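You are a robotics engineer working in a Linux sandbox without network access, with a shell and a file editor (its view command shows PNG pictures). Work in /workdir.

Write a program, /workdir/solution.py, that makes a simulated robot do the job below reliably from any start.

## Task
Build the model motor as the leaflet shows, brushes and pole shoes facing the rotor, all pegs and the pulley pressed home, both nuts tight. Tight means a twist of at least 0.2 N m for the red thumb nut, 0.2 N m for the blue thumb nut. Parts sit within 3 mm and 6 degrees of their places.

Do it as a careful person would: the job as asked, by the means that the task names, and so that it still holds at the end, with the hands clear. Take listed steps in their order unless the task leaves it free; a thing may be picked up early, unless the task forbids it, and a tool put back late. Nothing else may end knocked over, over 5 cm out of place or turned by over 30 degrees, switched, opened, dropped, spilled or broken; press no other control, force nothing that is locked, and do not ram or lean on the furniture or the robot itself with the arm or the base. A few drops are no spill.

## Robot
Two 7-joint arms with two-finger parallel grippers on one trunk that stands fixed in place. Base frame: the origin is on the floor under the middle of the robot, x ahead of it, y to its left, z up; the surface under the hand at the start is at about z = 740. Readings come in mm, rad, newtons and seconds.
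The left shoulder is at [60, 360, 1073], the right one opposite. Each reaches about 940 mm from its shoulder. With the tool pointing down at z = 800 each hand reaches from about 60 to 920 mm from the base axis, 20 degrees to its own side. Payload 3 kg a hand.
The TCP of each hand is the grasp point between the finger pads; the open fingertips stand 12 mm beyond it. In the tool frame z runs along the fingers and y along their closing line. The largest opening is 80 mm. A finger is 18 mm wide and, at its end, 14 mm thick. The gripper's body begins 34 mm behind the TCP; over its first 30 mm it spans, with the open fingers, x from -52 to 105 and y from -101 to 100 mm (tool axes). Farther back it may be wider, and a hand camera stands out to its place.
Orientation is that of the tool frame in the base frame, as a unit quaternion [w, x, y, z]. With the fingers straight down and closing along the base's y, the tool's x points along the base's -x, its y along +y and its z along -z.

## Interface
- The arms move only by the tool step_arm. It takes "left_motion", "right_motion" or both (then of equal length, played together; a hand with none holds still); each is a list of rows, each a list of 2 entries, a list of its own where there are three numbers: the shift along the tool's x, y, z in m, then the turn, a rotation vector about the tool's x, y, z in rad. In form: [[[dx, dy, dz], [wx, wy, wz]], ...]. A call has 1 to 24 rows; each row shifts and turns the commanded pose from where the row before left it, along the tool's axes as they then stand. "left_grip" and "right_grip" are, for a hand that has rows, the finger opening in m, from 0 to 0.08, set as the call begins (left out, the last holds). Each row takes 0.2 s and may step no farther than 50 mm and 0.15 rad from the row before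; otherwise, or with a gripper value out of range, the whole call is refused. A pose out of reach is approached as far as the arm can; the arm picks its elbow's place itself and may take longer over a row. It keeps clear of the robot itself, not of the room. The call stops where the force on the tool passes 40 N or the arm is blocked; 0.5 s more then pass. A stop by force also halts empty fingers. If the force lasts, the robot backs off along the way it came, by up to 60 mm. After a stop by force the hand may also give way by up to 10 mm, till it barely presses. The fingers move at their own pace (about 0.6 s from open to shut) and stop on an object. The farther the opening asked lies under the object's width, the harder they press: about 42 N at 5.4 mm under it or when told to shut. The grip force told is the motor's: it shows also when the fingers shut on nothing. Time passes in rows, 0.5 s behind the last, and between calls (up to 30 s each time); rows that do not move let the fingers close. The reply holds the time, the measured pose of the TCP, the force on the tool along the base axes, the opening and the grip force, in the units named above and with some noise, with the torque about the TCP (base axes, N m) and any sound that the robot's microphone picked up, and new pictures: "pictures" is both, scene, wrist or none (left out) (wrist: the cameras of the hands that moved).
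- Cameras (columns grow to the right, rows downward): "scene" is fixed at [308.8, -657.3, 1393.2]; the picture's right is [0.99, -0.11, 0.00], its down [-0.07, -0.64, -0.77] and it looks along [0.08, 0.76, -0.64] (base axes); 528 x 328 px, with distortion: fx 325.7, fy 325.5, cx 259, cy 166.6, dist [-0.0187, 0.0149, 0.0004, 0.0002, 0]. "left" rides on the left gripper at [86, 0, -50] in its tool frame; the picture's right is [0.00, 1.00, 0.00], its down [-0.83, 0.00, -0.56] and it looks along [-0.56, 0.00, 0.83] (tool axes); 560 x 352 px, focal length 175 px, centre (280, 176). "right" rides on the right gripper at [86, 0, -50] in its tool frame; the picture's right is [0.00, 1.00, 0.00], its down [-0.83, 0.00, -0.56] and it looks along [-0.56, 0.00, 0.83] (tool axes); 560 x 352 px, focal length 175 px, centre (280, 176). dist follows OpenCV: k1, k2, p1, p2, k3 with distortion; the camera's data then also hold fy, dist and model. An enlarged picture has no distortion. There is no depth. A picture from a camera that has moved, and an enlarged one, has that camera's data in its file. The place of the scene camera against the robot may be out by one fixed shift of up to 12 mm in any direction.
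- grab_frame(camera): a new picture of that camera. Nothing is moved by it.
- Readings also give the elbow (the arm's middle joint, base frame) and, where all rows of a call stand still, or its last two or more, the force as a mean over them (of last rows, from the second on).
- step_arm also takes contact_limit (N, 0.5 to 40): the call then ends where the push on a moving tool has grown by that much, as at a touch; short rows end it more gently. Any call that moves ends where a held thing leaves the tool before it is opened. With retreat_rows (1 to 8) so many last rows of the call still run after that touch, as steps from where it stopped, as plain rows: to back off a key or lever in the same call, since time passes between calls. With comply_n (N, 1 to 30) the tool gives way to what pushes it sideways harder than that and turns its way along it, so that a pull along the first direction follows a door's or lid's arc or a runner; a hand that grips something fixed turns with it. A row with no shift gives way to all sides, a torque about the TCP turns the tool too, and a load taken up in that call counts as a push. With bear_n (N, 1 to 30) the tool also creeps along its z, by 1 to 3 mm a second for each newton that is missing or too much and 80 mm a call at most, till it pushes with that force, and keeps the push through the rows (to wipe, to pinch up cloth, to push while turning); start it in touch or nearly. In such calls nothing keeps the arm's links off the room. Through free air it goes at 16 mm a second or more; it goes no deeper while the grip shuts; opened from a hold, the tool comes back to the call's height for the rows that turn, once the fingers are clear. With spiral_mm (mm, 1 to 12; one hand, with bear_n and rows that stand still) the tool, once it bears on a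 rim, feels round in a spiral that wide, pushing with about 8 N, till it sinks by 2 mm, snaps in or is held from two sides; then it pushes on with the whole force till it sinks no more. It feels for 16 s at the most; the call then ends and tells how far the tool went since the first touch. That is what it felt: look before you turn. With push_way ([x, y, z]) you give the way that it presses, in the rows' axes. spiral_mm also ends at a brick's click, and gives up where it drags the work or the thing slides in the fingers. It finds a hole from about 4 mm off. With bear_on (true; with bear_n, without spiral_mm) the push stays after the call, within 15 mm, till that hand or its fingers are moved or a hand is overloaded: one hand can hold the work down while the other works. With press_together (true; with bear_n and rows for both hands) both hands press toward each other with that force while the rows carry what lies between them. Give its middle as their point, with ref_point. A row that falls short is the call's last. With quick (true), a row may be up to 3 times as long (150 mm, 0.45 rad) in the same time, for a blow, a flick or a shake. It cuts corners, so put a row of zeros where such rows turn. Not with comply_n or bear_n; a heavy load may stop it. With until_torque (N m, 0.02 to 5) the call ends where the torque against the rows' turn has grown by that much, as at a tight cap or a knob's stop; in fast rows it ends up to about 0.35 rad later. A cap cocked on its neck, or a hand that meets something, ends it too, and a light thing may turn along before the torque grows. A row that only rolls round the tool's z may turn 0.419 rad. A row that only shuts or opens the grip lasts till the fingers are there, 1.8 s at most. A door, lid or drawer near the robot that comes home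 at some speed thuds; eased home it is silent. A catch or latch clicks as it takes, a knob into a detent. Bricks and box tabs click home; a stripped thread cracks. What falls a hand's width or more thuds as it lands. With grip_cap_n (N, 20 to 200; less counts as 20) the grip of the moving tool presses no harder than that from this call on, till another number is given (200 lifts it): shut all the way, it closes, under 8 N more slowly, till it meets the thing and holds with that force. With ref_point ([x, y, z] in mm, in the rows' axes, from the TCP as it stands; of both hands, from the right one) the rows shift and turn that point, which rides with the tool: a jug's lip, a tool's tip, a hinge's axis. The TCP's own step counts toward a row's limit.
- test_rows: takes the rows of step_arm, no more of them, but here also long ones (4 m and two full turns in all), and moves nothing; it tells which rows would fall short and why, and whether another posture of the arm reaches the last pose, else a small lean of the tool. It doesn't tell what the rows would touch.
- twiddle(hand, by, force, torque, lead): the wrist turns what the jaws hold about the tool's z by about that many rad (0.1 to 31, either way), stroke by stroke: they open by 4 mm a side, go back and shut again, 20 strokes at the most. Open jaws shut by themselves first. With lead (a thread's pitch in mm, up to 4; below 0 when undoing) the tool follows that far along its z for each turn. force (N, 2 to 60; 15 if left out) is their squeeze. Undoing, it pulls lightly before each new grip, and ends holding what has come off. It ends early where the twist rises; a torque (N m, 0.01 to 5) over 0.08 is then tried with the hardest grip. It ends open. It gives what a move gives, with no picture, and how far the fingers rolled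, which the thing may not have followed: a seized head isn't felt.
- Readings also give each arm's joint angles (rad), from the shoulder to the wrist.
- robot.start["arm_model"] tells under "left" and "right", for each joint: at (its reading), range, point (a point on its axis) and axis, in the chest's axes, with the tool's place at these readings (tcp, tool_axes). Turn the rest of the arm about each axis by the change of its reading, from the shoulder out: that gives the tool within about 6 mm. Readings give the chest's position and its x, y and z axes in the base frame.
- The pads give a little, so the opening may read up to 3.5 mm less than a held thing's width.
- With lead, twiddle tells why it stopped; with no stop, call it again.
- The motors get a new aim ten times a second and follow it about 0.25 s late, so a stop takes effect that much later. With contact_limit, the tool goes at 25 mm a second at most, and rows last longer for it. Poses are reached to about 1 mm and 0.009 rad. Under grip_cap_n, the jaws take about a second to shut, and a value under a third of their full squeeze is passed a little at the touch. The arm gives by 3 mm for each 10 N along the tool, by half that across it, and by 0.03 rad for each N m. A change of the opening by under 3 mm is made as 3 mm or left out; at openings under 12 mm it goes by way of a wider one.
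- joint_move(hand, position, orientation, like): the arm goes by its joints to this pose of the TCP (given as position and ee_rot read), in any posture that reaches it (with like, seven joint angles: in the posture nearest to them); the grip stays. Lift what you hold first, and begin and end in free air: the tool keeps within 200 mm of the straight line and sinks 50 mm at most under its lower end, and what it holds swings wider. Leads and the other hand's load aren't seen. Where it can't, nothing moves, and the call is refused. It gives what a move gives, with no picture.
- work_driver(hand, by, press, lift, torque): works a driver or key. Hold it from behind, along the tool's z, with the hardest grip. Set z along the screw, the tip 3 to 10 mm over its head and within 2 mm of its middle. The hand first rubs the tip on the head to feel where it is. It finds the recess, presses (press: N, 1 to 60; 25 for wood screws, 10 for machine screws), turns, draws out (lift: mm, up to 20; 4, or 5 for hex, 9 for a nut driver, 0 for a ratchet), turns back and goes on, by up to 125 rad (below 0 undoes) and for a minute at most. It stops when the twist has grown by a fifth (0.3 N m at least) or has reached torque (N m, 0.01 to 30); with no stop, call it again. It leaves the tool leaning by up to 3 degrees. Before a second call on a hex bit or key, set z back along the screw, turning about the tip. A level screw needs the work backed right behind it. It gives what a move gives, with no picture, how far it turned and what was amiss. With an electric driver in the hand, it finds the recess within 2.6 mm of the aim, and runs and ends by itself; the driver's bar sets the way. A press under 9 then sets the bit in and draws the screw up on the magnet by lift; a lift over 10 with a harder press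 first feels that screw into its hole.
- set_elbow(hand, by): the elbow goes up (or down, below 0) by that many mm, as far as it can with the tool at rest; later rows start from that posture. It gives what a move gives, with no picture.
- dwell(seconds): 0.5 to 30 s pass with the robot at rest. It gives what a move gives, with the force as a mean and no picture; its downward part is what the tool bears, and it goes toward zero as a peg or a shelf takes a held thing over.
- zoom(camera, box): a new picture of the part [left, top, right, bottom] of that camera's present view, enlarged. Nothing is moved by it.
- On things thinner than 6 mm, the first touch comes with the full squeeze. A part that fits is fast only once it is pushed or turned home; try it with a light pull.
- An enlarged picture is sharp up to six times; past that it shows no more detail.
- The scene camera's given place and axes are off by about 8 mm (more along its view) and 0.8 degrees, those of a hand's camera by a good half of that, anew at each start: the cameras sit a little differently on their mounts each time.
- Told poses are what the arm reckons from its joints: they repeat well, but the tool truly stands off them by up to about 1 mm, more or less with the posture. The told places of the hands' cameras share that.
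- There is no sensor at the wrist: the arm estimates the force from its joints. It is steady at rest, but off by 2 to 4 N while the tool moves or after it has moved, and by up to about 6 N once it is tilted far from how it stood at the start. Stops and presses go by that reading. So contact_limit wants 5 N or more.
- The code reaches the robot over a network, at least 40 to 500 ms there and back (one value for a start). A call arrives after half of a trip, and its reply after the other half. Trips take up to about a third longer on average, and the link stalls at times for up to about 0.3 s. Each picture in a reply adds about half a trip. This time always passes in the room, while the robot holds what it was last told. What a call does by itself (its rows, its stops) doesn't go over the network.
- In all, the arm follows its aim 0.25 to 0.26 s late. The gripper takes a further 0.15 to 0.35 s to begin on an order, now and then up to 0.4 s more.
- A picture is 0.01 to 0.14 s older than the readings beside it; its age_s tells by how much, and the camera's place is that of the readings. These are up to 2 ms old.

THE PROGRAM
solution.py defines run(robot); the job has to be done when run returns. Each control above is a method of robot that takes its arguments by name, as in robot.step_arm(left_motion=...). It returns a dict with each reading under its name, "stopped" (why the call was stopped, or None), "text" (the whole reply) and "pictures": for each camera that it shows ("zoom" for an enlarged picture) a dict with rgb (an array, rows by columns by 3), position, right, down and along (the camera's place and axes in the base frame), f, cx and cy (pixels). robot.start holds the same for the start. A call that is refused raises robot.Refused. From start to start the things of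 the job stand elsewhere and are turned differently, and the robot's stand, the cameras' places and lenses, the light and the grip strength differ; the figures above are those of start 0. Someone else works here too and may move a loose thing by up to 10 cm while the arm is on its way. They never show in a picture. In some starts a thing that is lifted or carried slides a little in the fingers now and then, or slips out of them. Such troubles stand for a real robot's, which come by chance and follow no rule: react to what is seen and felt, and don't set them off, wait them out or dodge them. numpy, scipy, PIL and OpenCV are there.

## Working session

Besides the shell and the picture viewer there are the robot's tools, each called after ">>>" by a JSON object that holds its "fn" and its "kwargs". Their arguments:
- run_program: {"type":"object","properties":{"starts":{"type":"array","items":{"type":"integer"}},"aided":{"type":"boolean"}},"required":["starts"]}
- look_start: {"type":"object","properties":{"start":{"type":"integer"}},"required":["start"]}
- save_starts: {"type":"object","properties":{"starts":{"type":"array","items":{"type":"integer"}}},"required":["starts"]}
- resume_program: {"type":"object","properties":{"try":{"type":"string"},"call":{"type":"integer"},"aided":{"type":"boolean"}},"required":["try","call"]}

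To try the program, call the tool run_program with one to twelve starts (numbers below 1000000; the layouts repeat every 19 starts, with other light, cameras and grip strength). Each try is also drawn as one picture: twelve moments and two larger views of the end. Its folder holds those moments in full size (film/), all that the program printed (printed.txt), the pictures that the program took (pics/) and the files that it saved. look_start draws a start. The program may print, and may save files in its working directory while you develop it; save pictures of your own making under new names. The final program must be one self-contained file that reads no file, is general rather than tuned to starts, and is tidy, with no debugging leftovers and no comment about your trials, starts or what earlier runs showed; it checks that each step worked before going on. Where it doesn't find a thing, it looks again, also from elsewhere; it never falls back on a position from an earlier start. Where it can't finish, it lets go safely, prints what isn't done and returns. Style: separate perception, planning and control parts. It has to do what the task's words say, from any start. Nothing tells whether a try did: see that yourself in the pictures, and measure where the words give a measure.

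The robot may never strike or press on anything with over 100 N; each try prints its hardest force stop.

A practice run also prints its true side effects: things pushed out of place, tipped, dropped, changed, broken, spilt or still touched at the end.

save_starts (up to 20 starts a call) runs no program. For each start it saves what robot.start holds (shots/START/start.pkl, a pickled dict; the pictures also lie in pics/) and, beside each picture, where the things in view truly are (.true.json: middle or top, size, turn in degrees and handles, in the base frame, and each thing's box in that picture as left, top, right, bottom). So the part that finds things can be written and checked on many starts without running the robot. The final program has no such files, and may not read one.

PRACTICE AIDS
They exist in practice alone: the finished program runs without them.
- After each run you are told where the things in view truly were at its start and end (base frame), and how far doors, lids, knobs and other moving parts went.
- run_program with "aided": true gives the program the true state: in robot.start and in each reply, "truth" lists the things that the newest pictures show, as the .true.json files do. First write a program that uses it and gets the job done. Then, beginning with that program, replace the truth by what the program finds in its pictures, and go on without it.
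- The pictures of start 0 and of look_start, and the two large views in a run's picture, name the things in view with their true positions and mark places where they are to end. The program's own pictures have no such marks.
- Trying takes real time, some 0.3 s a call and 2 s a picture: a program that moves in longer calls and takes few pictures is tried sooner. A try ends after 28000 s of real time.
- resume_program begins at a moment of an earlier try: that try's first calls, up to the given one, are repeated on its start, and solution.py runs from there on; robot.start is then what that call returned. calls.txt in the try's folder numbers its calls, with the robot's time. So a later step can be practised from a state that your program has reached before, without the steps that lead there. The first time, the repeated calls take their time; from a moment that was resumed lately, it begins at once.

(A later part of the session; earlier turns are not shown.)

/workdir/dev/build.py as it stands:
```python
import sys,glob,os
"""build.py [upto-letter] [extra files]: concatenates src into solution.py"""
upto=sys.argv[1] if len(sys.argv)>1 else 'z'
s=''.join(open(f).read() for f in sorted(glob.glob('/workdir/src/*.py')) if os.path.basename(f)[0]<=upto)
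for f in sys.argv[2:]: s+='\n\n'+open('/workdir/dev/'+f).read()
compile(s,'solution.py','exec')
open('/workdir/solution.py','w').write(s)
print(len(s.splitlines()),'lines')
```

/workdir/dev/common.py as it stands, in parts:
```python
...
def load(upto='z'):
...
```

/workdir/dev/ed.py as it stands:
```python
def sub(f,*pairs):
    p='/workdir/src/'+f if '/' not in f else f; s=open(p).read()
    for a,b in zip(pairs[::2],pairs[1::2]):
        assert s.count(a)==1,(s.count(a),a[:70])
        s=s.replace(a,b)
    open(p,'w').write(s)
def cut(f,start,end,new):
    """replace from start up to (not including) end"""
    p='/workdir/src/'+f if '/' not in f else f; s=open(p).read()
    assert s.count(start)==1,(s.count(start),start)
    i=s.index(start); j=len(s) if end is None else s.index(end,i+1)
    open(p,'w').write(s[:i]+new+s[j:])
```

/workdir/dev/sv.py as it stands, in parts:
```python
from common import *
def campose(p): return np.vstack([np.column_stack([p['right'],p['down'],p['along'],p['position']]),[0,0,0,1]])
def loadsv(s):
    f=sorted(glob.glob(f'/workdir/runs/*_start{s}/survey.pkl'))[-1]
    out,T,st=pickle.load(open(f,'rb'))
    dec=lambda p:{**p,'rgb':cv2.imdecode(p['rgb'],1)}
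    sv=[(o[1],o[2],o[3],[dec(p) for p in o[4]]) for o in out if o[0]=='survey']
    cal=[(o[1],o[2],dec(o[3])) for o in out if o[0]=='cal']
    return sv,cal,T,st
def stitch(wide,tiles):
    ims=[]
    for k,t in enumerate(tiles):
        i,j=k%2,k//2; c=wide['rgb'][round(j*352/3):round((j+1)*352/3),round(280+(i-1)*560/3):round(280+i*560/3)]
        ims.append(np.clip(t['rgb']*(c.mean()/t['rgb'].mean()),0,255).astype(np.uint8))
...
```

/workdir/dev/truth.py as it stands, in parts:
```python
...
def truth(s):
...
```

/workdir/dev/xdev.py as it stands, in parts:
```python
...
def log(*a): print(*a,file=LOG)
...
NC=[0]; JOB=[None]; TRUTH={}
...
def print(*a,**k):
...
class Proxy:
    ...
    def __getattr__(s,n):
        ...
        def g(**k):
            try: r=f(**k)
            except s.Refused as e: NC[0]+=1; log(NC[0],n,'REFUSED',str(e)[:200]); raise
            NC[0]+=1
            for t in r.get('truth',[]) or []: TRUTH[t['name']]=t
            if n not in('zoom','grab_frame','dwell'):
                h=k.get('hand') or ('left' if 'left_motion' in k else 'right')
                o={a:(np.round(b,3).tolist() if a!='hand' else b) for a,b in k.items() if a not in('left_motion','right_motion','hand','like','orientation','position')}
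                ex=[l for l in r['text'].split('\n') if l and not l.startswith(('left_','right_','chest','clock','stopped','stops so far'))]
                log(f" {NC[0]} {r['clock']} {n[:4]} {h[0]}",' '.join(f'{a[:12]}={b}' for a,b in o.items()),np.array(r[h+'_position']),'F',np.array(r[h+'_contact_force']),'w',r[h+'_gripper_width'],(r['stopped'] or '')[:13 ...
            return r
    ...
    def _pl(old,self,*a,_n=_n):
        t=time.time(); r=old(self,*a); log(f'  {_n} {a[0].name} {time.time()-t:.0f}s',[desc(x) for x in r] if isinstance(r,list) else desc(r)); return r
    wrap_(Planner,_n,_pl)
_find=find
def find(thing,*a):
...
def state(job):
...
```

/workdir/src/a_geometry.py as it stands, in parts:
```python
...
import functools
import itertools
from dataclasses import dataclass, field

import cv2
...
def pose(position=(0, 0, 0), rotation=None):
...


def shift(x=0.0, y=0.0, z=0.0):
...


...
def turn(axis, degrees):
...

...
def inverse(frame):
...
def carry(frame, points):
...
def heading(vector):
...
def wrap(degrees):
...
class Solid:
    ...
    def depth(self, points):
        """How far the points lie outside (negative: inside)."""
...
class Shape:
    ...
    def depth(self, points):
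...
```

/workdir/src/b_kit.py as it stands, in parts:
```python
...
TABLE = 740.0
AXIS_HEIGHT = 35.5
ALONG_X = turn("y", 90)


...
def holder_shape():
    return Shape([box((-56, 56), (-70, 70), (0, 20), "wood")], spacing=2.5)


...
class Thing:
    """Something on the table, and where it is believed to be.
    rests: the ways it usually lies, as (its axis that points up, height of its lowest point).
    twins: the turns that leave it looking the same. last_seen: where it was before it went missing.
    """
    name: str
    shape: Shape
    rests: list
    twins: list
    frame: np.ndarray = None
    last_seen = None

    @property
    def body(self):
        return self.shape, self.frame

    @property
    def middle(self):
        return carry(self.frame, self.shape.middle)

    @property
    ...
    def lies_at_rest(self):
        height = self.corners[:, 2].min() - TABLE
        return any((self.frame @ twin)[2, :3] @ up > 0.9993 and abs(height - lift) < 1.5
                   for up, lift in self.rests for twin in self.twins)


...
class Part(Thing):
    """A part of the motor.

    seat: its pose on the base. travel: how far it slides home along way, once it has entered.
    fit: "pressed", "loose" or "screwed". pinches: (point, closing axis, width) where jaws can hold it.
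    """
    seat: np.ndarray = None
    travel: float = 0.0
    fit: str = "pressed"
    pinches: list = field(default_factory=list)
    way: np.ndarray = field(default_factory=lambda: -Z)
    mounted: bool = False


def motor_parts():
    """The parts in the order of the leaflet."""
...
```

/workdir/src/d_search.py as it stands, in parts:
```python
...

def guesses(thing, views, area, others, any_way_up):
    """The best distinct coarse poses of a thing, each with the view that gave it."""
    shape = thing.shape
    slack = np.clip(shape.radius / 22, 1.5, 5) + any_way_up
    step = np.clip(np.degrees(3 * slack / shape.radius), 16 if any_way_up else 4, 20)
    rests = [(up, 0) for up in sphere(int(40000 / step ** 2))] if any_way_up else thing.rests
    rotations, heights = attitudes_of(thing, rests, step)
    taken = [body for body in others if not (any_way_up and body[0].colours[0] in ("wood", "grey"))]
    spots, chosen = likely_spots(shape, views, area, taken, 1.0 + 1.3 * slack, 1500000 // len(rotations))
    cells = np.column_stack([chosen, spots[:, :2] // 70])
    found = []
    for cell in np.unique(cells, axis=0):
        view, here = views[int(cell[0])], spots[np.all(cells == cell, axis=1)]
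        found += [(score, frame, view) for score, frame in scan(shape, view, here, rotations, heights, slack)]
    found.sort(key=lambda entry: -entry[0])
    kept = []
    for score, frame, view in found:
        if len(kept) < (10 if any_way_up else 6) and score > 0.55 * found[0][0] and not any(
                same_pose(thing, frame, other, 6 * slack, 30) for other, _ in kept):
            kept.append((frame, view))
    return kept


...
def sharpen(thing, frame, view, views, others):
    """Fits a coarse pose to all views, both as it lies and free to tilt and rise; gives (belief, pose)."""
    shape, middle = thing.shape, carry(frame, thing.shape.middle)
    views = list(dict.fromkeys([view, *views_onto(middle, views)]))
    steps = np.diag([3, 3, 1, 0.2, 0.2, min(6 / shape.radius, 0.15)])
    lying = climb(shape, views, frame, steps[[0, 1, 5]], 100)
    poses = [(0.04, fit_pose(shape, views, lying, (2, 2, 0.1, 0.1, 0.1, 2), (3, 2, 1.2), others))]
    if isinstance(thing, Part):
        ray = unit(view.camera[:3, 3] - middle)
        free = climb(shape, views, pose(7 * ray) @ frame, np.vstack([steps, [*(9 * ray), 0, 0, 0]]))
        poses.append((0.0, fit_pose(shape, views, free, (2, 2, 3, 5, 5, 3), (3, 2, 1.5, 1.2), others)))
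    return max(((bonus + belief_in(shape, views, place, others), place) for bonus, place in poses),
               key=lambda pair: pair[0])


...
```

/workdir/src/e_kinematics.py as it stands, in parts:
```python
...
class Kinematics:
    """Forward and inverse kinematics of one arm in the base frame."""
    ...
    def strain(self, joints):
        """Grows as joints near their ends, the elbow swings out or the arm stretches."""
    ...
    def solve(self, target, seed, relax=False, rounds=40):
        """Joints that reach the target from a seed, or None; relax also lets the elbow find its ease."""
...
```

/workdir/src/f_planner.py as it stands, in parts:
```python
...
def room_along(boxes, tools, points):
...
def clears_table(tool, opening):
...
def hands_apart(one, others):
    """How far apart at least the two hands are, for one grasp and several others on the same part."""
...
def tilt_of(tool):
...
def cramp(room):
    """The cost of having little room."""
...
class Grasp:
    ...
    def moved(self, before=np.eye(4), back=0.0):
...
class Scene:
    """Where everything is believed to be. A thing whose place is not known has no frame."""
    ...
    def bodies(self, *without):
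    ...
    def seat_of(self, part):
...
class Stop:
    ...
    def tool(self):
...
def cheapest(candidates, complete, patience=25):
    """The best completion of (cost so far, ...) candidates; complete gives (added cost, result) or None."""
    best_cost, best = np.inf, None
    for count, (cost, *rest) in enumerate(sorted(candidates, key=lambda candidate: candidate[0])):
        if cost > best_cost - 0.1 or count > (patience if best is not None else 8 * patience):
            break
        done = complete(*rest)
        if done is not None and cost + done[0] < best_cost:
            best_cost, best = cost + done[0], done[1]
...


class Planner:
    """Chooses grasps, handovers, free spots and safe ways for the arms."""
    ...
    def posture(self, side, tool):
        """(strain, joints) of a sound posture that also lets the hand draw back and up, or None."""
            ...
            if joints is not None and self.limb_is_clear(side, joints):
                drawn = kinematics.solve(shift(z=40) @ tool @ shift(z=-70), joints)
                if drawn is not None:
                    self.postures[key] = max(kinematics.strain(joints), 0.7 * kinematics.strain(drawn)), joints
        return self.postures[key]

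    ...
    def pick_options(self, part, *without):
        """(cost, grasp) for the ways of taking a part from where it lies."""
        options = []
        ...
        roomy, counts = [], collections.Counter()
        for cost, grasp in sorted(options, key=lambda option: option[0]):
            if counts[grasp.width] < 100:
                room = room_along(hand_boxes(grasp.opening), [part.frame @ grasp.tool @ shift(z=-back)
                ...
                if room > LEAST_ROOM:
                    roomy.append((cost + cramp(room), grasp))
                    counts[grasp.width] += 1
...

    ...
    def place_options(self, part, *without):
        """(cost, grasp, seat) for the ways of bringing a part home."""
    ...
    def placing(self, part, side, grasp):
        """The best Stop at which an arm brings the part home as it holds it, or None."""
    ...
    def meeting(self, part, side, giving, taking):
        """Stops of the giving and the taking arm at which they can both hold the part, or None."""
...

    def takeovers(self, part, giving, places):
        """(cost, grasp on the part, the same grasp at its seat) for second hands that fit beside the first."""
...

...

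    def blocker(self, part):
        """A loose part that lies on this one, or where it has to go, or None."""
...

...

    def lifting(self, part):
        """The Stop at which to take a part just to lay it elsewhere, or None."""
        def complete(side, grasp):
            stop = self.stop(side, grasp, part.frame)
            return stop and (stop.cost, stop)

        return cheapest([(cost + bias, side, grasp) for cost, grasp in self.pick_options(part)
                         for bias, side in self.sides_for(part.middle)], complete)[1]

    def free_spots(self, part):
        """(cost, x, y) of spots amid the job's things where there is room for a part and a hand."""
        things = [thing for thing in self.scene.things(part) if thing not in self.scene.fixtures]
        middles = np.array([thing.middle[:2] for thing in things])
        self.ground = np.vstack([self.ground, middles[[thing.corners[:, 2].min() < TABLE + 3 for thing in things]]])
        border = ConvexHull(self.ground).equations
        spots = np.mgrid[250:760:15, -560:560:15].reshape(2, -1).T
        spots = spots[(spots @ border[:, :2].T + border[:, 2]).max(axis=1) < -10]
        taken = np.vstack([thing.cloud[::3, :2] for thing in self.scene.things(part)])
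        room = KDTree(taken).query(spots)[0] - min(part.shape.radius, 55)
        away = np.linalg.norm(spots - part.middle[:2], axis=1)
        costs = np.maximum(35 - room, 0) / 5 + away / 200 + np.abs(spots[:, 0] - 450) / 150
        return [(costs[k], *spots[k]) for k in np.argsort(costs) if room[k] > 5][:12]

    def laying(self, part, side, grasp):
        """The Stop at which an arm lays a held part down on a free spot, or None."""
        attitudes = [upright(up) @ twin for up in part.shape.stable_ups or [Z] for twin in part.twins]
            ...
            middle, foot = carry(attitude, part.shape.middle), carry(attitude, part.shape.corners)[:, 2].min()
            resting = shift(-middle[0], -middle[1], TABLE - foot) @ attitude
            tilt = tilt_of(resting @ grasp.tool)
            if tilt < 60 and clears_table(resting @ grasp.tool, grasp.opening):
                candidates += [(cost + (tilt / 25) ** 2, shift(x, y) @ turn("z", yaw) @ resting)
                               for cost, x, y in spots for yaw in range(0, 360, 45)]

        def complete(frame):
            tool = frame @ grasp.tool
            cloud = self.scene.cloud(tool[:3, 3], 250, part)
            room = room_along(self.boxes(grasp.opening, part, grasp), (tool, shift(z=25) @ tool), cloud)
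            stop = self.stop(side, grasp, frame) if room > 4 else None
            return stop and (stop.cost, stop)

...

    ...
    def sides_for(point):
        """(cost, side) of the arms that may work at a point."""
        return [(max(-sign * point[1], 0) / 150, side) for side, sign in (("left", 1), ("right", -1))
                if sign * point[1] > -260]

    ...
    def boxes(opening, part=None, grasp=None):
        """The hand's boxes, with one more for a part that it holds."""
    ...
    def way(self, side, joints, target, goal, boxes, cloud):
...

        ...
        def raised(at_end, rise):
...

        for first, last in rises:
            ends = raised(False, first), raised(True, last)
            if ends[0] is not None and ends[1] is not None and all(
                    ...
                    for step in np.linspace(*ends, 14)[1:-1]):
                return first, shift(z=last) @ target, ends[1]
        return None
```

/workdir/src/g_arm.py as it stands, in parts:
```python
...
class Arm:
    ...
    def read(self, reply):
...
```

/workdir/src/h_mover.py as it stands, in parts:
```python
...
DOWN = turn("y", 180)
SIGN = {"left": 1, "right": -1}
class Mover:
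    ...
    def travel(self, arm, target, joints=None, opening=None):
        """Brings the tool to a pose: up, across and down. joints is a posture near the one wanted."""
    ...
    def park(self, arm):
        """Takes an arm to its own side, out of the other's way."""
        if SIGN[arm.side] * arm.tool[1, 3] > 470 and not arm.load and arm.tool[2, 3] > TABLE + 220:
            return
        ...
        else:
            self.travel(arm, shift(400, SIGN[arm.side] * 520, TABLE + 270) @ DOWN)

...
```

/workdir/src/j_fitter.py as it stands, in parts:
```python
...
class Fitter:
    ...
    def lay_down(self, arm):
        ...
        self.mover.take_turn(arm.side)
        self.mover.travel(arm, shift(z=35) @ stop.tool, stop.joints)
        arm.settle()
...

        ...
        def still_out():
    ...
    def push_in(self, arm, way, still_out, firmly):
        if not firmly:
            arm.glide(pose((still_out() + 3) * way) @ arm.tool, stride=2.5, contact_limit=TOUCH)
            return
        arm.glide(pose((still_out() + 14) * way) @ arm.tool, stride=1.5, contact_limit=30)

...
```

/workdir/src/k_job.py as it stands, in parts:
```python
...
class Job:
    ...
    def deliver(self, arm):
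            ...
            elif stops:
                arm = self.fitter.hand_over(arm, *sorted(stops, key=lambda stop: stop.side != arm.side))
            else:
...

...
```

>>> {"fn": "run_program", "kwargs": {"starts": [0]}}

```text
start 0: the program ran to its end; ended at 276 s after 172 calls; force stops 1, the hardest at 40 N; side effects: mo white post is still touched; picture: runs/012_start0/film.png
truly, at the start (base frame, mm): motor rotor middle [383.0, 22.0, 770.0], turned -179.0 degrees; field coil middle [411.0, 184.0, 753.0], turned -107.0 degrees; field coil middle [334.0, -107.0, 753.0], turned 161.0 degrees; steel bridge middle [667.0, 113.0, 745.0], turned -175.0 degrees; black bearing post middle [372.0, 328.0, 747.0], turned 15.0 degrees; white bearing post middle [344.0, -222.0, 747.0], turned 105.0 degrees; black bearing cap middle [308.0, 90.0, 747.0], turned 36.0 degrees; white bearing cap middle [416.0, -135.0, 747.0], turned -151.0 degrees; orange pulley middle [450.0, -249.0, 762.0], turned -173.0 degrees; yellow brush holder middle [475.0, 409.0, 747.0], turned 35.0 degrees; green brush holder middle [302.0, -34.0, 747.0], turned -156.0 degrees; red pole shoe middle [639.0, -42.0, 755.0], turned 118.0 degrees; blue pole shoe middle [600.0, 28.0, 753.0], turned 161.0 degrees; red thumb nut middle [347.0, 161.0, 747.0], turned -115.0 degrees; blue thumb nut middle [467.0, -314.0, 747.0], turned -96.0 degrees; motor parts holder middle [525.0, -155.0, 750.0], turned -90.0 degrees
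truly, at the end (base frame, mm): field coil middle [411.0, 184.0, 753.0], turned -107.0 degrees; field coil middle [334.0, -107.0, 753.0], turned 161.0 degrees; steel bridge middle [667.0, 113.0, 745.0], turned -175.0 degrees; white bearing post middle [449.0, -376.0, 881.0], turned -131.0 degrees; white bearing cap middle [416.0, -135.0, 747.0], turned -151.0 degrees; orange pulley middle [450.0, -249.0, 762.0], turned -173.0 degrees; yellow brush holder middle [475.0, 409.0, 747.0], turned 35.0 degrees; red pole shoe middle [639.0, -42.0, 755.0], turned 118.0 degrees; blue pole shoe middle [600.0, 28.0, 753.0], turned 161.0 degrees; blue thumb nut middle [467.0, -314.0, 747.0], turned -96.0 degrees; pocket meter middle [485.0, -490.0, 748.0], turned -85.0 degrees; pulley rest middle [448.0, -250.0, 745.0], turned -83.0 degrees; teal kit box inner wall middle [500.0, -570.0, 741.0], turned to 0.0 degrees (shut 90.0, open 0.0); teal kit box wall top middle [500.0, -597.0, 741.0], turned to -0.0 degrees (shut 90.0, open 0.0); motor parts holder middle [525.0, -155.0, 750.0], turned -90.0 degrees; teal kit box front wall middle [500.0, -625.0, 741.0], turned to -0.0 degrees (shut 90.0, open 0.0)
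truly, parts that move: teal kit box inner wall turns from 90 (shut) to 0 (open) degrees: 0 at the start, 0 to 0 on the way, 0 at the end; teal kit box wall top turns from 90 (shut) to 0 (open) degrees: -0 at the start, -0 to -0 on the way, -0 at the end; teal kit box front wall turns from 90 (shut) to 0 (open) degrees: -0 at the start, -0 to -0 on the way, -0 at the end
143 the white post has moved
170 there is no place for the white post
```

```bash
cd /workdir/runs/012_start0; grep -v " join " log.txt | awk '/== 0/{f=1} f' | cut -c1-230; grep find log.txt | head -20 | cut -c1-40 | tr '\n' ';' | sed 's/(array(\[[^;]*//g'
```

```text
== 0 black post call 90
  picking black post 3s l w48 tcp[7. 0. 8.] tilt0 str0.7 at[377. 329. 754.]
 93 150.2 step l left_grip=0.056 [377.1 329.8 839.3] F [-0.9  2.  -1.5] w 56.2  left joints allow a turn about the tool's z of: [0.873, -5.061]
  look 95 True sup 0.79/321 [-0.3  0.5 -0.4][ 0.  -0.1 -0.3]
 96 153.4 step l  [376.9 329.7 793.8] F [ 0.5  0.9 -1.1] w 56.2  left joints allow a turn about the tool's z of: [1.745, -5.76]
  look 98 True sup 0.73/311 [ 0.1 -0.1  0.4][-0.1  0.   0.2]
 99 157.8 step l contact_limi=7.0 [377.1 329.2 753.9] F [-0.8  0.8  0.1] w 56.2  left joints allow a turn about the tool's z of: [1.745, -5.934]
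 100 159.8 step l left_grip=0.0 [377.  329.1 753.8] F [-1.1  0.8  0.3] w 47.2  left joints allow a turn about the tool's z of: [1.745, -5.934]
 101 162.0 step l  [376.5 329.2 798.2] F [-0.4 -0.5 -1.3] w 47.2  left joints allow a turn about the tool's z of: [1.745, -5.76]
  load 103 slid=False sup 0.76/258 [-0.  -0.1 -0. ][ 0.1 -0.3  0.1]
  placing black post 0s None
  handover black post 1s ['l w48 tcp[ 7. -0.  8.] tilt45 str0.0 at[ 500. -107.  836.]', 'r w48 tcp[ 0.  0. 35.] tilt45 str0.0 at[ 500. -131.  851.]']
 104 166.2 step l  [376.7 329.8 828.1] F [ 0.9 -0.1 -2.5] w 47.2  left joints allow a turn about the tool's z of: [0.873, -4.887]
  load 107 slid=False sup 0.83/256 [-0.3  0.1 -0. ][0.  0.5 0. ]
 109 176.3 step r right_grip=0.056 [ 500.1 -180.   899.7] F [0.1 2.3 1.1] w 56.2  right joints allow a turn about the tool's z of: [4.363, -1.222]
  look 111 True sup 0.74/344 [0.1 0.7 0. ][-0.3  0.   0.2]
 112 180.3 step r contact_limi=7.0 [ 500.3 -155.3  876.1] F [1.4 1.4 1.6] w 56.2  right joints allow a turn about the tool's z of: [4.363, -1.222]
  look 114 True sup 0.75/354 [-0.1 -0.5  0.2][-0. -0.  0.]
 115 184.7 step r contact_limi=7.0 [ 499.5 -130.8  850.6] F [0.7 1.9 0.5] w 56.2  right joints allow a turn about the tool's z of: [4.538, -1.047]
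 116 186.6 step r right_grip=0.0 [ 499.8 -130.1  850.9] F [1.3 1.9 0.5] w 48.0  right joints allow a turn about the tool's z of: [4.538, -1.047]
 117 188.0 step l left_grip=0.056 [ 499.9 -106.9  836.2] F [-1.8 -0.7 -1.1] w 56.2  left joints allow a turn about the tool's z of: [1.396, -4.189]
 118 190.0 step l  [499.5 -64.7 879. ] F [-0.9 -0.7 -2.6] w 56.2  left joints allow a turn about the tool's z of: [1.396, -4.189]
  load 120 slid=False sup 0.74/324 [-0.2 -0.  -0. ][ 0.  0. -0.]
  placing black post 0s r w48 tcp[ 1.  0. 35.] tilt0 str0.0 at[500. 125. 797.]
  load 124 slid=False sup 0.77/325 [0.1 0.  0.1][ 0.  -0.3 -0. ]
  motor 125 True sup 0.94/288 [ 0.3 -0.  -0.1][-0. -0. -0.] [500.1   49.64 762.6 ]
 126 204.1 step r contact_limi=7.0 [500.9 124.6 817.4] F [-0.2 -0.2 -0.1] w 48.0  right joints allow a turn about the tool's z of: [3.316, -3.316]
  load 128 slid=False sup 0.76/322 [ 0.  0. -0.][ 0.  -0.1 -0. ]
  motor 129 True sup 0.92/244 [-0.   0.2  0. ][-0. -0.  0.] [500.3   49.68 762.62]
 130 208.8 step r contact_limi=7.0 [500.6 125.2 807.4] F [0.2 2.  2.5] w 48.0  right joints allow a turn about the tool's z of: [3.316, -3.316]
 131 212.3 step r contact_limi=30 [500.5 125.9 796.8] F [0.  0.6 1.3] w 48.0 stopped in row 13 (right hand): the force on the tool passed its limit at 40 N (the readings are from after the stop); the command right joints allow a t
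 132 214.0 step r right_grip=0.056 [500.5 125.9 796.8] F [0.5 1.1 0.2] w 56.2  right joints allow a turn about the tool's z of: [3.316, -3.316]
 133 215.8 step r  [500.7 126.5 836.6] F [ 0.2  2.3 -2.4] w 56.2  right joints allow a turn about the tool's z of: [3.316, -3.316]
  seat 135 proud=0.52 sup 0.77 base [-0.3 -0.1 -0.1][-0. -0. -0.] felt [-1.5  0.1 -0.6]
== 1 white post call 135
  picking white post 3s l w48 tcp[10.  0.  8.] tilt0 str0.0 at[ 343. -217.  758.]
 138 228.7 step l left_grip=0.056 [ 342.9 -217.3  842.6] F [ 0.   1.2 -0.4] w 56.2  left joints allow a turn about the tool's z of: [4.014, -2.793]
  look 140 True sup 0.91/322 [0.7 0.  0.2][-0.5 -0.1 -0. ]
 141 231.8 step l  [ 343.9 -216.4  798. ] F [-1.5  0.9  0.6] w 56.2  left joints allow a turn about the tool's z of: [4.014, -2.793]
  look 143 False sup 0.03/311 [0. 0. 0.][0. 0. 0.]
!! the white post has moved
  find white post 0.73 (array([ 331., -312.,  747.]), array([1., 0., 0.]))
  picking white post 2s None
  picking white post 2s None
  lifting white post 0s r w48 tcp[ 9. -0. 17.] tilt30 str0.8 at[ 332. -315.  756.]
 160 258.6 step r right_grip=0.056 [ 321.6 -274.1  830.3] F [ 2.   0.2 -1.2] w 56.2  right joints allow a turn about the tool's z of: [2.443, -3.142]
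  look 162 True sup 0.90/335 [ 0.4 -0.1 -0.1][-0.3 -0.   0.1]
 163 261.8 step r  [ 328.  -296.3  790.2] F [ 1.4  0.5 -0.2] w 56.2  right joints allow a turn about the tool's z of: [2.269, -3.316]
  look 165 True sup 0.86/357 [ 0. -0.  0.][-0.1 -0.1 -0. ]
 166 266.2 step r contact_limi=7.0 [ 332.7 -314.8  756. ] F [-0.5 -0.3 -0.6] w 56.2  right joints allow a turn about the tool's z of: [2.094, -3.491]
 167 268.1 step r right_grip=0.0 [ 332.7 -314.9  755.9] F [ 0.4  0.8 -1.3] w 47.6  right joints allow a turn about the tool's z of: [2.094, -3.491]
 168 270.3 step r  [ 332.6 -314.3  800.3] F [ 1.6  0.3 -3. ] w 47.6  right joints allow a turn about the tool's z of: [2.269, -3.316]
  load 170 slid=False sup 0.86/324 [ 0.1 -0.1 -0. ][-0.1 -0.4  0.1]
  laying white post 0s None
!! there is no place for the white post
 171 273.4 step r  [ 332.5 -314.8  830.5] F [ 0.6 -0.2 -2.1] w 47.6  right joints allow a turn about the tool's z of: [2.443, -3.142]
== end 172 42.514419938
  find base 0.31 ;  find leaflet 0.55 ;  find parts holder 0.90 ;  find parts holder 0.87 ;  find rotor 0.61 ;  find red pole shoe 0.74 ;  find blue pole shoe 0.67 ;  find bridge 0.94 ;  find black post 0.59 ;  find white post 0.73 ;  find yellow brush holder 0.78 ;  find green brush holder 0.71 ;  find black cap 0.77 ;  find white cap 0.83 ;  find first coil 0.82 ;  find second coil 0.77 ;  find pulley 0.69 ;  find red nut 0.89 ;  find blue nut 0.86 ;  find white post 0.73 ;
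```

```bash
cd /workdir/dev; python3 - <<'E'
from ed import *
sub('/workdir/dev/xdev.py',"if l and not l.startswith(('left_','right_','chest','clock','stopped','stops so far'))]","if l and not l.startswith(('left','right','chest','clock','stopped','stops so far'))]",
"(r['stopped'] or '')[:130]","(r['stopped'] or '').replace('stopped in ','').replace(' (the readings are from after the stop); the commanded pose is now the measured one','').replace(' (right hand)','').replace(' (left hand)','')[:130]",
"else desc(r)); return r","else desc(r))\n        if r is None and _n!='placing': pickle.dump(state(JOB[0]),open(f'none{NC[0]}.pkl','wb'))\n        return r")
open('off.py','w').write('''from common import *
S=load('z');globals().update(S)
def desc(st): return st and f"{st.side[0]} w{st.grasp.width} tcp{np.round(st.grasp.tool[:3,3],0)} tilt{tilt_of(st.tool):.0f} str{st.cost:.1f}"
def world(path):
    st=pickle.load(open(f'/workdir/runs/{path}.pkl','rb')); s0=st['start']
    chest=pose(s0['chest position'],np.array(s0['chest axes']).T)
    K={h:Kinematics(s0['arm_model'][h],chest) for h in('left','right')}
    sc=Scene()
    for t,f in zip([sc.base,*sc.holders,*sc.parts],st['frames']): t.frame=f
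    for p,m in zip(sc.parts,st['mounted']): p.mounted=m
    sc.fixtures=[Thing(n,S[n.replace(' ','_')+'_shape'](),[],[],f) for n,f in st['fix']]
    return sc,Planner(sc,K)
''')
E
python3 - <<'E'
from off import *
sc,pl=world('012_start0/ck_end'); p=sc.parts[1]
F=pickle.load(open('/workdir/runs/012_start0/v0165_look.pkl','rb'))[3][0]; print(F); p.frame=F
po=pl.pick_options(p); print(len(po),[(round(c,1),g.width,round(tilt_of(F@g.tool))) for c,g in po[:8]])
pls=sorted(pl.place_options(p),key=lambda o:o[0]); print(len(pls),[(round(c,1),g.width) for c,g,_ in pls[:8]])
for c,g in po[:6]:
    print([ (lambda q: q is not None and (np.round(q,1),round(pl.kinematics[s].strain(q),1)))(pl.kinematics[s].posture(F@g.tool)) for s in('right',)],pl.posture('right',F@g.tool) is not None,len(pl.takeovers(p,g,pls[:120])))
print(pl.free_spots(p)[:3])
E
```

```text
[[  -0.     -0.97    0.25  328.41]
 [   0.01   -0.25   -0.97 -299.13]
 [   1.      0.      0.01  746.84]
 [   0.      0.      0.      1.  ]]
108 [(np.float64(0.7), 48, 0), (np.float64(0.7), 48, 0), (np.float64(0.7), 48, 0), (np.float64(0.7), 48, 0), (np.float64(0.7), 48, 0), (np.float64(0.7), 48, 0), (np.float64(0.7), 48, 0), (np.float64(0.7), 48, 0)]
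694 [(np.float64(0.1), 14), (np.float64(0.1), 14), (np.float64(0.1), 14), (np.float64(0.1), 14), (np.float64(0.1), 14), (np.float64(0.1), 14), (np.float64(0.1), 14), (np.float64(0.1), 14)]
[(array([-0.2,  0.3,  0. ,  2.8, -1.5,  0. , -0.5]), np.float64(0.2))] False 0
[(array([ 0.5,  0.3, -0. ,  2.8,  1.5,  0. ,  0.3]), np.float64(0.2))] False 0
[(array([ 0.5,  0.3, -0. ,  2.8,  1.5,  0. ,  0.3]), np.float64(0.2))] False 0
[(array([-0.2,  0.3,  0. ,  2.8, -1.5,  0. , -0.5]), np.float64(0.2))] False 0
[(array([-0.1,  0.3, -0. ,  2.8, -1.6, -0. , -0.4]), np.float64(0.2))] False 0
[(array([ 0.4,  0.3,  0. ,  2.8,  1.6, -0. ,  0.2]), np.float64(0.2))] False 0
[(np.float64(9.325763068113021), np.int64(610), np.int64(130)), (np.float64(9.647199630636614), np.int64(610), np.int64(145))]
```

```bash
cd /workdir/dev; python3 - <<'E'
from off import *
sc,pl=world('012_start0/ck_end'); K=pl.kinematics['right']; print(K.low,K.high)
for x in (250,280,310,340,370):
  o=[]
  for z in (755,800,840,880):
    T=shift(x,-312,z)@turn('z',-100)@DOWN; q=K.posture(T); o.append('None' if q is None else f'{np.round(q,1)} {K.strain(q):.1f}')
  print(x,*o)
E
grep "^ 16[0-8]\|^ 159" /workdir/runs/012_start0/log.txt | cut -c1-100 | head -3
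```

```text
[-2.86 -1.73 -2.86  0.1  -2.86 -0.58 -3.65] [2.86 1.73 2.86 3.04 2.86 3.12 2.08]
250 [ 0.9  0.3 -0.2  2.9  2.2  0.1  0.2] 0.6 None None None
280 [ 0.5  0.3  0.   2.8  2.2 -0.   0.1] 0.2 None None None
310 [-0.2  0.4  0.6  3.   1.1 -0.3  1.1] 1.6 [ 1.5 -0.6 -1.8  3.  -1.5  0.6 -3.4] 3.9 None None
340 [ 0.6  0.3 -0.1  2.8  1.5  0.   0.7] 0.2 [ 1.8  0.4 -1.3  2.9  1.3  0.4  1. ] 1.5 [ 1.3 -1.1 -1.6  2.9 -1.5  1.1 -3.5] 4.2 [ 1.2 -1.2 -1.4  3.  -1.4  1.2 -3.5] 4.6
370 [ 0.7  0.3 -0.2  2.8  1.3  0.1  0.9] 0.1 [ 1.   0.1 -0.7  2.9  0.6  0.1  1.5] 1.0 [-0.7 -0.2  1.   3.   0.5  0.3  1.5] 1.5 [-0.5 -0.4  0.8  3.   0.6  0.5  1.5] 1.3
 159 257.6 join r  [ 321.6 -274.1  830.4] F [ 1.9  0.2 -1.1] w 56.2 
 160 258.6 step r right_grip=0.056 [ 321.6 -274.1  830.3] F [ 2.   0.2 -1.2] w 56.2  right joints al
 163 261.8 step r  [ 328.  -296.3  790.2] F [ 1.4  0.5 -0.2] w 56.2  right joints allow a turn about
```

```bash
cd /workdir/dev; python3 - <<'E'
from ed import *
cut('f_planner.py','    def takeovers(','    def blocker(','''    def within_reach(self, side, options, each):
        """(cost, Stop) for the cheapest (cost, grasp, frame) options that an arm reaches; so many for each width."""
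        stops, tried, kept = [], collections.Counter(), collections.Counter()
        for cost, grasp, frame in sorted(options, key=first):
            if kept[grasp.width] < each and tried[grasp.width] < 60 + each:
                tried[grasp.width] += 1
                stop = self.stop(side, grasp, frame)
                if stop:
                    kept[grasp.width] += 1
                    stops.append((cost + stop.cost, stop))
        return stops

    @staticmethod
    def takeovers(part, giving, places):
        """(cost, grasp) for second hands that fit beside the first and can bring the part to one of the places."""
        options = [(cost, stop.grasp.moved(twin)) for cost, stop in places for twin in part.twins]
        options = [(cost, grasp) for cost, grasp in options if grasp.tool[:3, 2] @ giving.tool[:3, 2] < 0.6][:600]
        rooms = np.full(len(options), 9.0)
        for one, other in ((0, 0), (0, 18), (0, 45), (18, 0), (45, 0)):
            live = np.flatnonzero(rooms > 1.5)
            if len(live):
                rooms[live] = np.minimum(rooms[live], hands_apart(
                    giving.moved(back=one), [options[k][1].moved(back=other) for k in live]))
        return sorted(((cost + cramp(room), grasp) for (cost, grasp), room in zip(options, rooms) if room > 1.5), key=first)

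    def handover(self, part, side, giving):
        """The giving and the taking Stop for passing a held part to a hand that can bring it home, or None."""
        places = self.within_reach(self.other(side), self.place_options(part), 60)
        return cheapest(self.takeovers(part, giving, places), functools.partial(self.meeting, part, side, giving), 8)[1]

    def picking(self, part, *without):
        """The Stop at which to take a part so that it can be brought home, or None."""
        picks, places = self.pick_options(part, *without), self.place_options(part, *without)
        if not picks or not places:
            return None
        families = collections.defaultdict(list)
        for option in sorted(places, key=first):
            families[option[1].family].append(option)

        def directly(side, grasp):
            stop, homes = self.stop(side, grasp, part.frame), families[grasp.family]
            lasts = self.within_reach(side, homes, 6) if stop else []
            return (stop.cost + min(lasts, key=first)[0] - homes[0][0], stop) if lasts else None

        def by_handover(stop, taking):
            cost, stops = self.meeting(part, stop.side, stop.grasp, taking)
            return stops and (cost, stop)

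        sides = self.sides_for(part.middle)
        best = cheapest([(cost + families[grasp.family][0][0] + bias, side, grasp) for cost, grasp, _ in picks
                         if grasp.family in families for bias, side in sides], directly)
        if best[0] > min(picks, key=first)[0] + min(places, key=first)[0] + self.HANDOVER_COST:
            pairs = []
            for bias, side in sides:
                lasts = self.within_reach(self.other(side), places, 60)
                pairs += [(cost + more + bias + self.HANDOVER_COST, stop, taking)
                          for cost, stop in self.within_reach(side, picks, 30)
                          for more, taking in self.takeovers(part, stop.grasp, lasts)[:4]]
            best = min(best, cheapest(pairs, by_handover), key=first)
        return best[1]

''')
cut('f_planner.py','    def lifting(','    def laying(','''    def lifting(self, part):
        """The Stop at which to take a part just to lay it elsewhere, or None."""
        picks = self.pick_options(part)
        return min(((bias + cost, stop) for bias, side in self.sides_for(part.middle)
                    for cost, stop in self.within_reach(side, picks, 8)), key=first, default=(0, None))[1]

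    def free_spots(self, part):
        """(cost, point) of spots with room for a part: on the holders, or on the table amid the job's things."""
        things = self.scene.things(part)
        on_table = [thing.middle[:2] for thing in things if thing not in self.scene.fixtures and not thing.mounted]
        self.ground = np.vstack([self.ground, on_table])
        border = ConvexHull(self.ground).equations
        spots = np.mgrid[250:760:15, -560:560:15, TABLE:TABLE + 1].reshape(3, -1).T
        levels = [spots[(spots[:, :2] @ border[:, :2].T + border[:, 2]).max(axis=1) < -10]]
        tops = [(x, y, HOLDER_HEIGHT) for x in (-12, 0, 12) for y in (-25, 0, 25)]
        levels += [carry(holder.frame, tops) for holder in self.scene.holders if holder.frame is not None]
        cloud, found = np.vstack([thing.cloud[::3] for thing in things]), []
        for spots in levels:
            room = KDTree(cloud[cloud[:, 2] > spots[0, 2] + 1.5, :2]).query(spots[:, :2])[0] - min(part.shape.radius, 55)
            away = np.linalg.norm(spots - part.middle, axis=1)
            costs = np.maximum(35 - room, 0) / 8 + away / 200 + np.abs(spots[:, 0] - 480) / 150
            found += [(costs[k], spots[k]) for k in np.argsort(costs) if room[k] > 5][:4]
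        return found

''')
sub('f_planner.py','''shift(-middle[0], -middle[1], TABLE - foot) @ attitude''','''shift(-middle[0], -middle[1], -foot) @ attitude''',
'''clears_table(resting @ grasp.tool, grasp.opening):
                candidates += [(cost + (tilt / 25) ** 2, shift(x, y) @ turn("z", yaw) @ resting)
                               for cost, x, y in spots for yaw''','''clears_table(shift(z=TABLE + 0.5) @ resting @ grasp.tool, grasp.opening):
                candidates += [(cost + (tilt / 25) ** 2, pose(spot) @ turn("z", yaw) @ resting)
                               for cost, spot in spots for yaw''',
'''            cloud = self.scene.cloud(tool[:3, 3], 250, part)
            room = room_along(self.boxes(grasp.opening, part, grasp), (tool, shift(z=25) @ tool), cloud)
''','''            cloud = self.scene.cloud(tool[:3, 3], 250, part)
            cloud = cloud[cloud[:, 2] > carry(frame, part.shape.corners)[:, 2].min() + 1.5]
            room = room_along(self.boxes(grasp.opening, part, grasp), (tool, shift(z=25) @ tool), cloud)
''',
'''        """(cost, grasp) for the ways of taking a part from where it lies."""''','''        """(cost, grasp, frame) for the ways of taking a part from where it lies."""''',
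'''        for cost, grasp in sorted(options, key=lambda option: option[0]):
            if counts''','''        for cost, grasp in sorted(options, key=first):
            if counts''',
'roomy.append((cost + cramp(room), grasp))','roomy.append((cost + cramp(room), grasp, part.frame))',
'if counts[grasp.width] < 100:','if counts[grasp.width] < 130:',
'sorted(candidates, key=lambda candidate: candidate[0])','sorted(candidates, key=first)',
'if sign * point[1] > -260]','if sign * point[1] > -470]',
'''                drawn = kinematics.solve(shift(z=40) @ tool @ shift(z=-70), joints)
                if drawn is not None:
                    self.postures[key] = max(kinematics.strain(joints), 0.7 * kinematics.strain(drawn)), joints''',
'''                drawn = [kinematics.solve(away, joints) for away in (tool @ shift(z=-85), shift(z=75) @ tool)]
                if all(posture is not None for posture in drawn):
                    self.postures[key] = max(kinematics.strain(joints), 0.7 * max(map(kinematics.strain, drawn))), joints''',
'''        for first, last in rises:
            ends = raised(False, first), raised(True, last)''','''        for before, after in rises:
            ends = raised(False, before), raised(True, after)''',
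'return first, shift(z=last) @ target, ends[1]','return before, shift(z=after) @ target, ends[1]')
sub('a_geometry.py','UP = Z\n','UP = Z\nfirst = operator.itemgetter(0)\n','import itertools\n','import itertools\nimport operator\n')
sub('b_kit.py','AXIS_HEIGHT = 35.5\n','AXIS_HEIGHT = 35.5\nHOLDER_HEIGHT = 20.0\n','(-70, 70), (0, 20), "wood")','(-70, 70), (0, HOLDER_HEIGHT), "wood")',
'    last_seen = None\n','    last_seen = None\n    mounted = False\n','    mounted: bool = False\n','',
'''up > 0.9993 and abs(height - lift) < 1.5
                   for up, lift in self.rests for twin in self.twins)''','''up > 0.9993 and abs(height - lift - level) < 1.5
                   for up, lift in self.rests for twin in self.twins for level in (0, HOLDER_HEIGHT))''')
import re
for f in ('d_search.py','i_lookout.py'):
    p='/workdir/src/'+f; s=open(p).read()
    s=re.sub(r',\n +key=lambda pair: pair\[0\]\)',', key=first)',s).replace('key=lambda pair: pair[0]','key=first'); open(p,'w').write(s)
sub('d_search.py','''    taken = [body for body in others if not (any_way_up and body[0].colours[0] in ("wood", "grey"))]
''','''    taken = [body for body in others if not (isinstance(thing, Part) and is_platform(body[0]))]
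''','''def guesses(''','''def is_platform(shape):
    """Whether parts may lie on it: the holders, the rests and the base."""
    return shape.colours[0] in ("wood", "grey")


def onto_platform(shape, frame, view, others):
    """Slides a pose that was guessed on the table up the line of sight, if a platform is under it."""
    middle = carry(frame, shape.middle)
    ray = view.camera[:3, 3] - middle
    lifted = pose(HOLDER_HEIGHT * ray / ray[2]) @ frame
    probe = np.r_[carry(lifted, shape.middle)[:2], TABLE + HOLDER_HEIGHT - 3]
    on_top = any(is_platform(other) and other.depth(carry(inverse(place), probe)) < -3 for other, place in others)
    return lifted if on_top else frame


def guesses(''',
'''        kept.append((frame, view))
    return kept''','''        kept.append((frame, view))
    return [(onto_platform(shape, frame, view, others), view) for frame, view in kept]''')
sub('h_mover.py','> 470 and not','> 600 and not','shift(400, SIGN[arm.side] * 520, TABLE + 270)','shift(450, SIGN[arm.side] * 640, TABLE + 270)')
sub('j_fitter.py','pose((still_out() + 3) * way) @ arm.tool','pose((still_out() + 3) * way) @ arm.aim','pose((still_out() + 14) * way) @ arm.tool','pose((still_out() + 14) * way) @ arm.aim',
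'''        self.mover.travel(arm, shift(z=35) @ stop.tool''','''        self.mover.travel(arm, shift(z=30) @ stop.tool''')
sub('k_job.py','*sorted(stops, key=lambda stop: stop.side != arm.side))','*stops)')
E
python3 - <<'E'
from off import *
sc,pl=world('012_start0/ck_end'); p=sc.parts[1]
st=pickle.load(open('/workdir/runs/012_start0/ck_end.pkl','rb'))
p.frame=pickle.load(open('/workdir/runs/012_start0/v0165_look.pkl','rb'))[3][0]
s=pl.lifting(p); t=time.time(); l=pl.laying(p,s.side,s.grasp); print(desc(s),desc(l),l.frame[:3,3],time.time()-t)
for p in sc.parts[1:]:
    t=time.time(); st=pl.picking(p); o=f'{p.name} {time.time()-t:.0f}s {desc(st)}'
    if st:
        last=pl.placing(p,st.side,st.grasp)
        if last is None:
            h=pl.handover(p,st.side,st.grasp); o+=f' | z{h[0].tool[2,3]:.0f} t{tilt_of(h[0].tool):.0f} s{h[0].cost:.1f} s{h[1].cost:.1f}'; last=pl.placing(p,h[1].side,h[1].grasp)
        o+=' | '+desc(last)
    print(o); p.mounted=True; p.frame=sc.seat_of(p)
E
```

```text
l w48 tcp[10.  0. 22.] tilt0 str0.0 l w48 tcp[10.  0. 22.] tilt0 str0.0 [ 513.74 -166.86  767.21] 0.018589258193969727
white post 3s l w48 tcp[10. -0.  8.] tilt0 str0.0 | z838 t45 s0.0 s0.0 | r w48 tcp[ 0.  0. 35.] tilt0 str0.0
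rotor 1s l w40 tcp[10.  0.  0.] tilt15 str0.0 | l w40 tcp[10.  0.  0.] tilt0 str0.0
black cap 3s r w14.5 tcp[ 7. -0.  8.] tilt0 str0.0 | z909 t60 s0.0 s0.0 | l w47.5 tcp[-2.  0. 11.] tilt30 str0.0
white cap 2s l w14.5 tcp[10. -0.  8.] tilt0 str0.1 | z910 t60 s0.0 s0.0 | r w47.5 tcp[-2.  0. 11.] tilt30 str0.0
pulley 2s r w34 tcp[0. 0. 4.] tilt0 str0.0 | r w34 tcp[0. 0. 4.] tilt0 str0.0
yellow brush holder 4s l w25.5 tcp[10.  0. 17.] tilt15 str0.9 | z905 t52 s0.0 s0.0 | r w13.5 tcp[ 0. -2. 47.] tilt15 str0.0
green brush holder 3s r w25.5 tcp[-7.  0. 20.] tilt0 str0.0 | z902 t45 s0.0 s0.0 | l w13.5 tcp[ 0.  0. 50.] tilt0 str0.0
red pole shoe 3s r w36 tcp[ 0.  4. 46.] tilt0 str0.0 | z863 t45 s0.0 s0.0 | l w15.8 tcp[ 0.  0. 76.] tilt0 str0.0
blue pole shoe 1s None
first coil 3s r w37 tcp[ 0.  0. 20.] tilt0 str0.1 | r w37 tcp[ 0.  0. 20.] tilt0 str0.0
second coil 4s l w37 tcp[-0.  0. 20.] tilt0 str0.0 | l w37 tcp[-0.  0. 20.] tilt0 str0.0
bridge 3s None
red nut 1s l w25.5 tcp[ 0. -0. 16.] tilt0 str0.3 | l w25.5 tcp[ 0. -0. 16.] tilt0 str0.0
blue nut 0s r w25.5 tcp[-0.  0. 16.] tilt2 str0.0 | r w25.5 tcp[-0.  0. 16.] tilt0 str0.0
```

```bash
cd /workdir/dev; cat >> off.py <<'E'
def plan(sc,out='/workdir/tmp/a.png',box=None,k=1.2,extra=()):
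    b=sc.base.middle; x0,x1,y0,y1=box or (230,900,b[1]-450,b[1]+450)
    im=np.full((int((x1-x0)*k),int((y1-y0)*k),3),255,np.uint8)
    C=dict(red=(220,0,0),orange=(255,140,0),yellow=(220,200,0),green=(0,150,0),blue=(0,60,255),black=(0,0,0),white=(230,230,230),metal=(140,150,160),grey=(180,180,190),iron=(90,90,90),brass=(200,160,40),copper=(170,80,30),wood=(220,190,140),hand=(255,0,255))
    sol=[(carry(F,s.corners),s.colour) for sh,F in sc.bodies() for s in sh.solids]
    px=lambda P:cv2.convexHull(np.int32(np.c_[(y1-P[:,1])*k,(x1-P[:,0])*k]))
    for P,c in sorted(sol,key=lambda e:e[0][:,2].max() if e[0][:,2].max()<950 else 0): cv2.fillPoly(im,[px(P)],C[c]); cv2.polylines(im,[px(P)],True,(60,60,60))
    for sh,F in extra:
        for s in sh.solids: cv2.polylines(im,[px(carry(F,s.corners))],True,(255,0,255))
    Image.fromarray(im).save(out)
E
python3 - <<'E'
from off import *
sc,pl=world('012_start0/ck1')
for p in sc.parts[:9]: p.mounted=True; p.frame=sc.seat_of(p)
plan(sc,box=(400,860,-200,300),k=1.1)
for k in (9,12):
  p=sc.parts[k]; po=pl.pick_options(p); print(p.frame[2,:3],len(po),[(round(c,1),g.width,np.round(g.tool[:3,3]).tolist(),round(tilt_of(F@g.tool)),[pl.stop(s,g,F) is not None for s in('left','right')]) for c,g,F in po[:6]])
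  print(pl.lifting(p) is not None,len(pl.place_options(p)))
  for q in sc.parts[k:12]: q.mounted=True; q.frame=sc.seat_of(q)
E
```

```text
[ 0.   -0.99  0.14] 0 []
False 115
[-0. -0.  1.] 0 []
False 920
```

View /workdir/tmp/a.png

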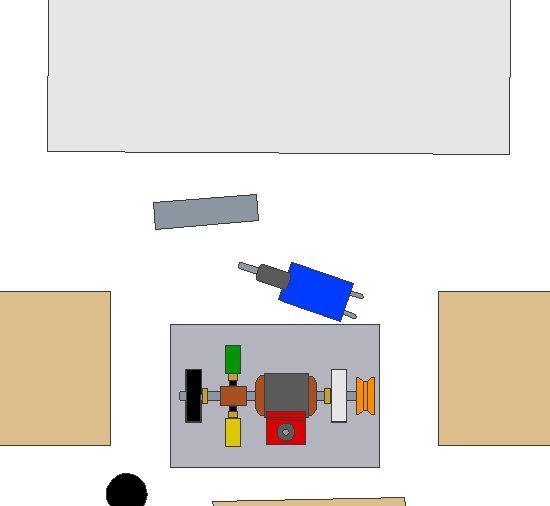

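```bash
cd /workdir/dev; cat truth.py; ls ../shots | wc -l; python3 - <<'E'
from off import *
from truth import truth
NAMES={'post':'bearing post','cap':'bearing cap','nut':'thumb nut'}
def tname(n):
    if 'coil' in n: return 'field coil'
    w=n.split(); 
    return {'rotor':'motor rotor','pulley':'orange pulley','bridge':'steel bridge','base':'motor base','holder':'motor parts holder','leaflet':'motor leaflet'}.get(n) or (w[0]+' '+NAMES[w[1]] if w[1:] and w[1] in NAMES else n)
P={p.name:p for p in motor_parts()}
for s in (1,14):
  o=[]
  for n,F in pickle.load(open(f'/workdir/tmp/world{s}.pkl','rb')):
    tt=[t for t in truth(s) if t['name']==tname(n)]
    if n=='leaflet': print(F[:3,3],heading(F[:3,0]),[(t['centre'],t['yaw'],t['tilt']) for t in tt])
    if n in P and tt and not any(k in n for k in('coil','nut')):
        t=tt[0]; ax=2 if t['tilt']>45 and n not in('rotor','pulley') else 0
        o.append(f"{n[:9]}{n[-4:]} {wrap(heading(F[:3,ax])-t['yaw']):.0f} z{t['centre'][2]:.0f} {np.round(F[2,:3],1)}")
  print(*o,sep='; ')
for s in range(19):
    T=truth(s); names={t['name'] for t in T}; print(s,[n for n in map(tname,list(P)+['base','leaflet']) if n not in names],[(t['centre'][:2],t['yaw']) for t in T if t['name'] in('motor leaflet','motor base')],end=' | ')
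E
```

```text
import json,glob,pickle
def truth(s):
    seen={}
    for f in sorted(glob.glob(f'/workdir/shots/{s}/pics/*.true.json')):
        d=json.load(open(f)); L=d if isinstance(d,list) else d.get('things',d)
        for t in L: seen[(t['name'],tuple(t['centre']))]=t
    return list(seen.values())
19
[722.08  90.27 740.03] -6.603341610853761 []
rotorotor 90 z770 [-0. -0.  1.]; red pole shoe -90 z755 [ 0.  1. -0.]; blue poleshoe -90 z753 [ 0.  -1.   0.1]; bridgeidge -180 z745 [0. 0. 1.]; black pospost -180 z747 [ 1. -0. -0.]; white pospost 180 z747 [1. 0. 0.]; yellow brlder 97 z747 [ 1. -0.  0.]; green brulder -96 z747 [-1. -0.  0.]; black cap cap -61 z754 [ 1.   0.2 -0.1]; white cap cap 180 z747 [ 1. -0.  0.]; pulleylley 90 z762 [ 0. -0.  1.]
[710.13 -98.39 740.07] 6.084019673580974 []
rotorotor 90 z770 [0. 0. 1.]; red pole shoe -90 z755 [-0.  1. -0.]; blue poleshoe -90 z753 [-0.  -1.   0.1]; bridgeidge 180 z745 [0. 0. 1.]; black pospost 180 z747 [ 1. -0. -0.]; white pospost -180 z756 [0.8 0.  0.5]; yellow brlder 96 z747 [ 1.  0. -0.]; green brulder -96 z747 [-1.  0. -0.]; black cap cap -180 z747 [1. 0. 0.]; white cap cap -180 z747 [1. 0. 0.]; pulleylley 90 z762 [ 0. -0.  1.]
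0 ['motor base', 'motor leaflet'] [] | 1 ['motor base', 'motor leaflet'] [] | 2 ['motor base', 'motor leaflet'] [] | 3 ['motor base', 'motor leaflet'] [] | 4 ['motor base', 'motor leaflet'] [] | 5 ['motor base', 'motor leaflet'] [] | 6 ['motor leaflet'] [([550.0, -100.0], -90.0)] | 7 ['motor base', 'motor leaflet'] [] | 8 ['motor base', 'motor leaflet'] [] | 9 ['motor base'] [([748.0, -175.0], -95.0)] | 10 ['motor base'] [([755.0, -207.0], -96.0)] | 11 ['motor base', 'motor leaflet'] [] | 12 ['motor base', 'motor leaflet'] [] | 13 ['motor base', 'motor leaflet'] [] | 14 ['motor leaflet'] [([500.0, -100.0], -90.0)] | 15 ['motor base', 'motor leaflet'] [] | 16 ['motor base', 'motor leaflet'] [] | 17 ['motor base', 'motor leaflet'] [] | 18 ['motor base', 'motor leaflet'] [] | 
```

```bash
cd /workdir; echo "dict(stop=9,attempts=2,keep=1,resume='012_start0/ck1')" > dev/cfg.txt; python3 dev/build.py z xdev.py; cat > dev/lg <<'E'
#!/bin/bash
# lg run from-pattern [to-pattern]: compact log
awk -v a="$2" -v b="$3" '$0~a{f=1} b!=""&&$0~b{f=0} f' /workdir/runs/$1/log.txt | cut -c1-${W:-200}
E
chmod +x dev/lg
```

```text
2313 lines
```

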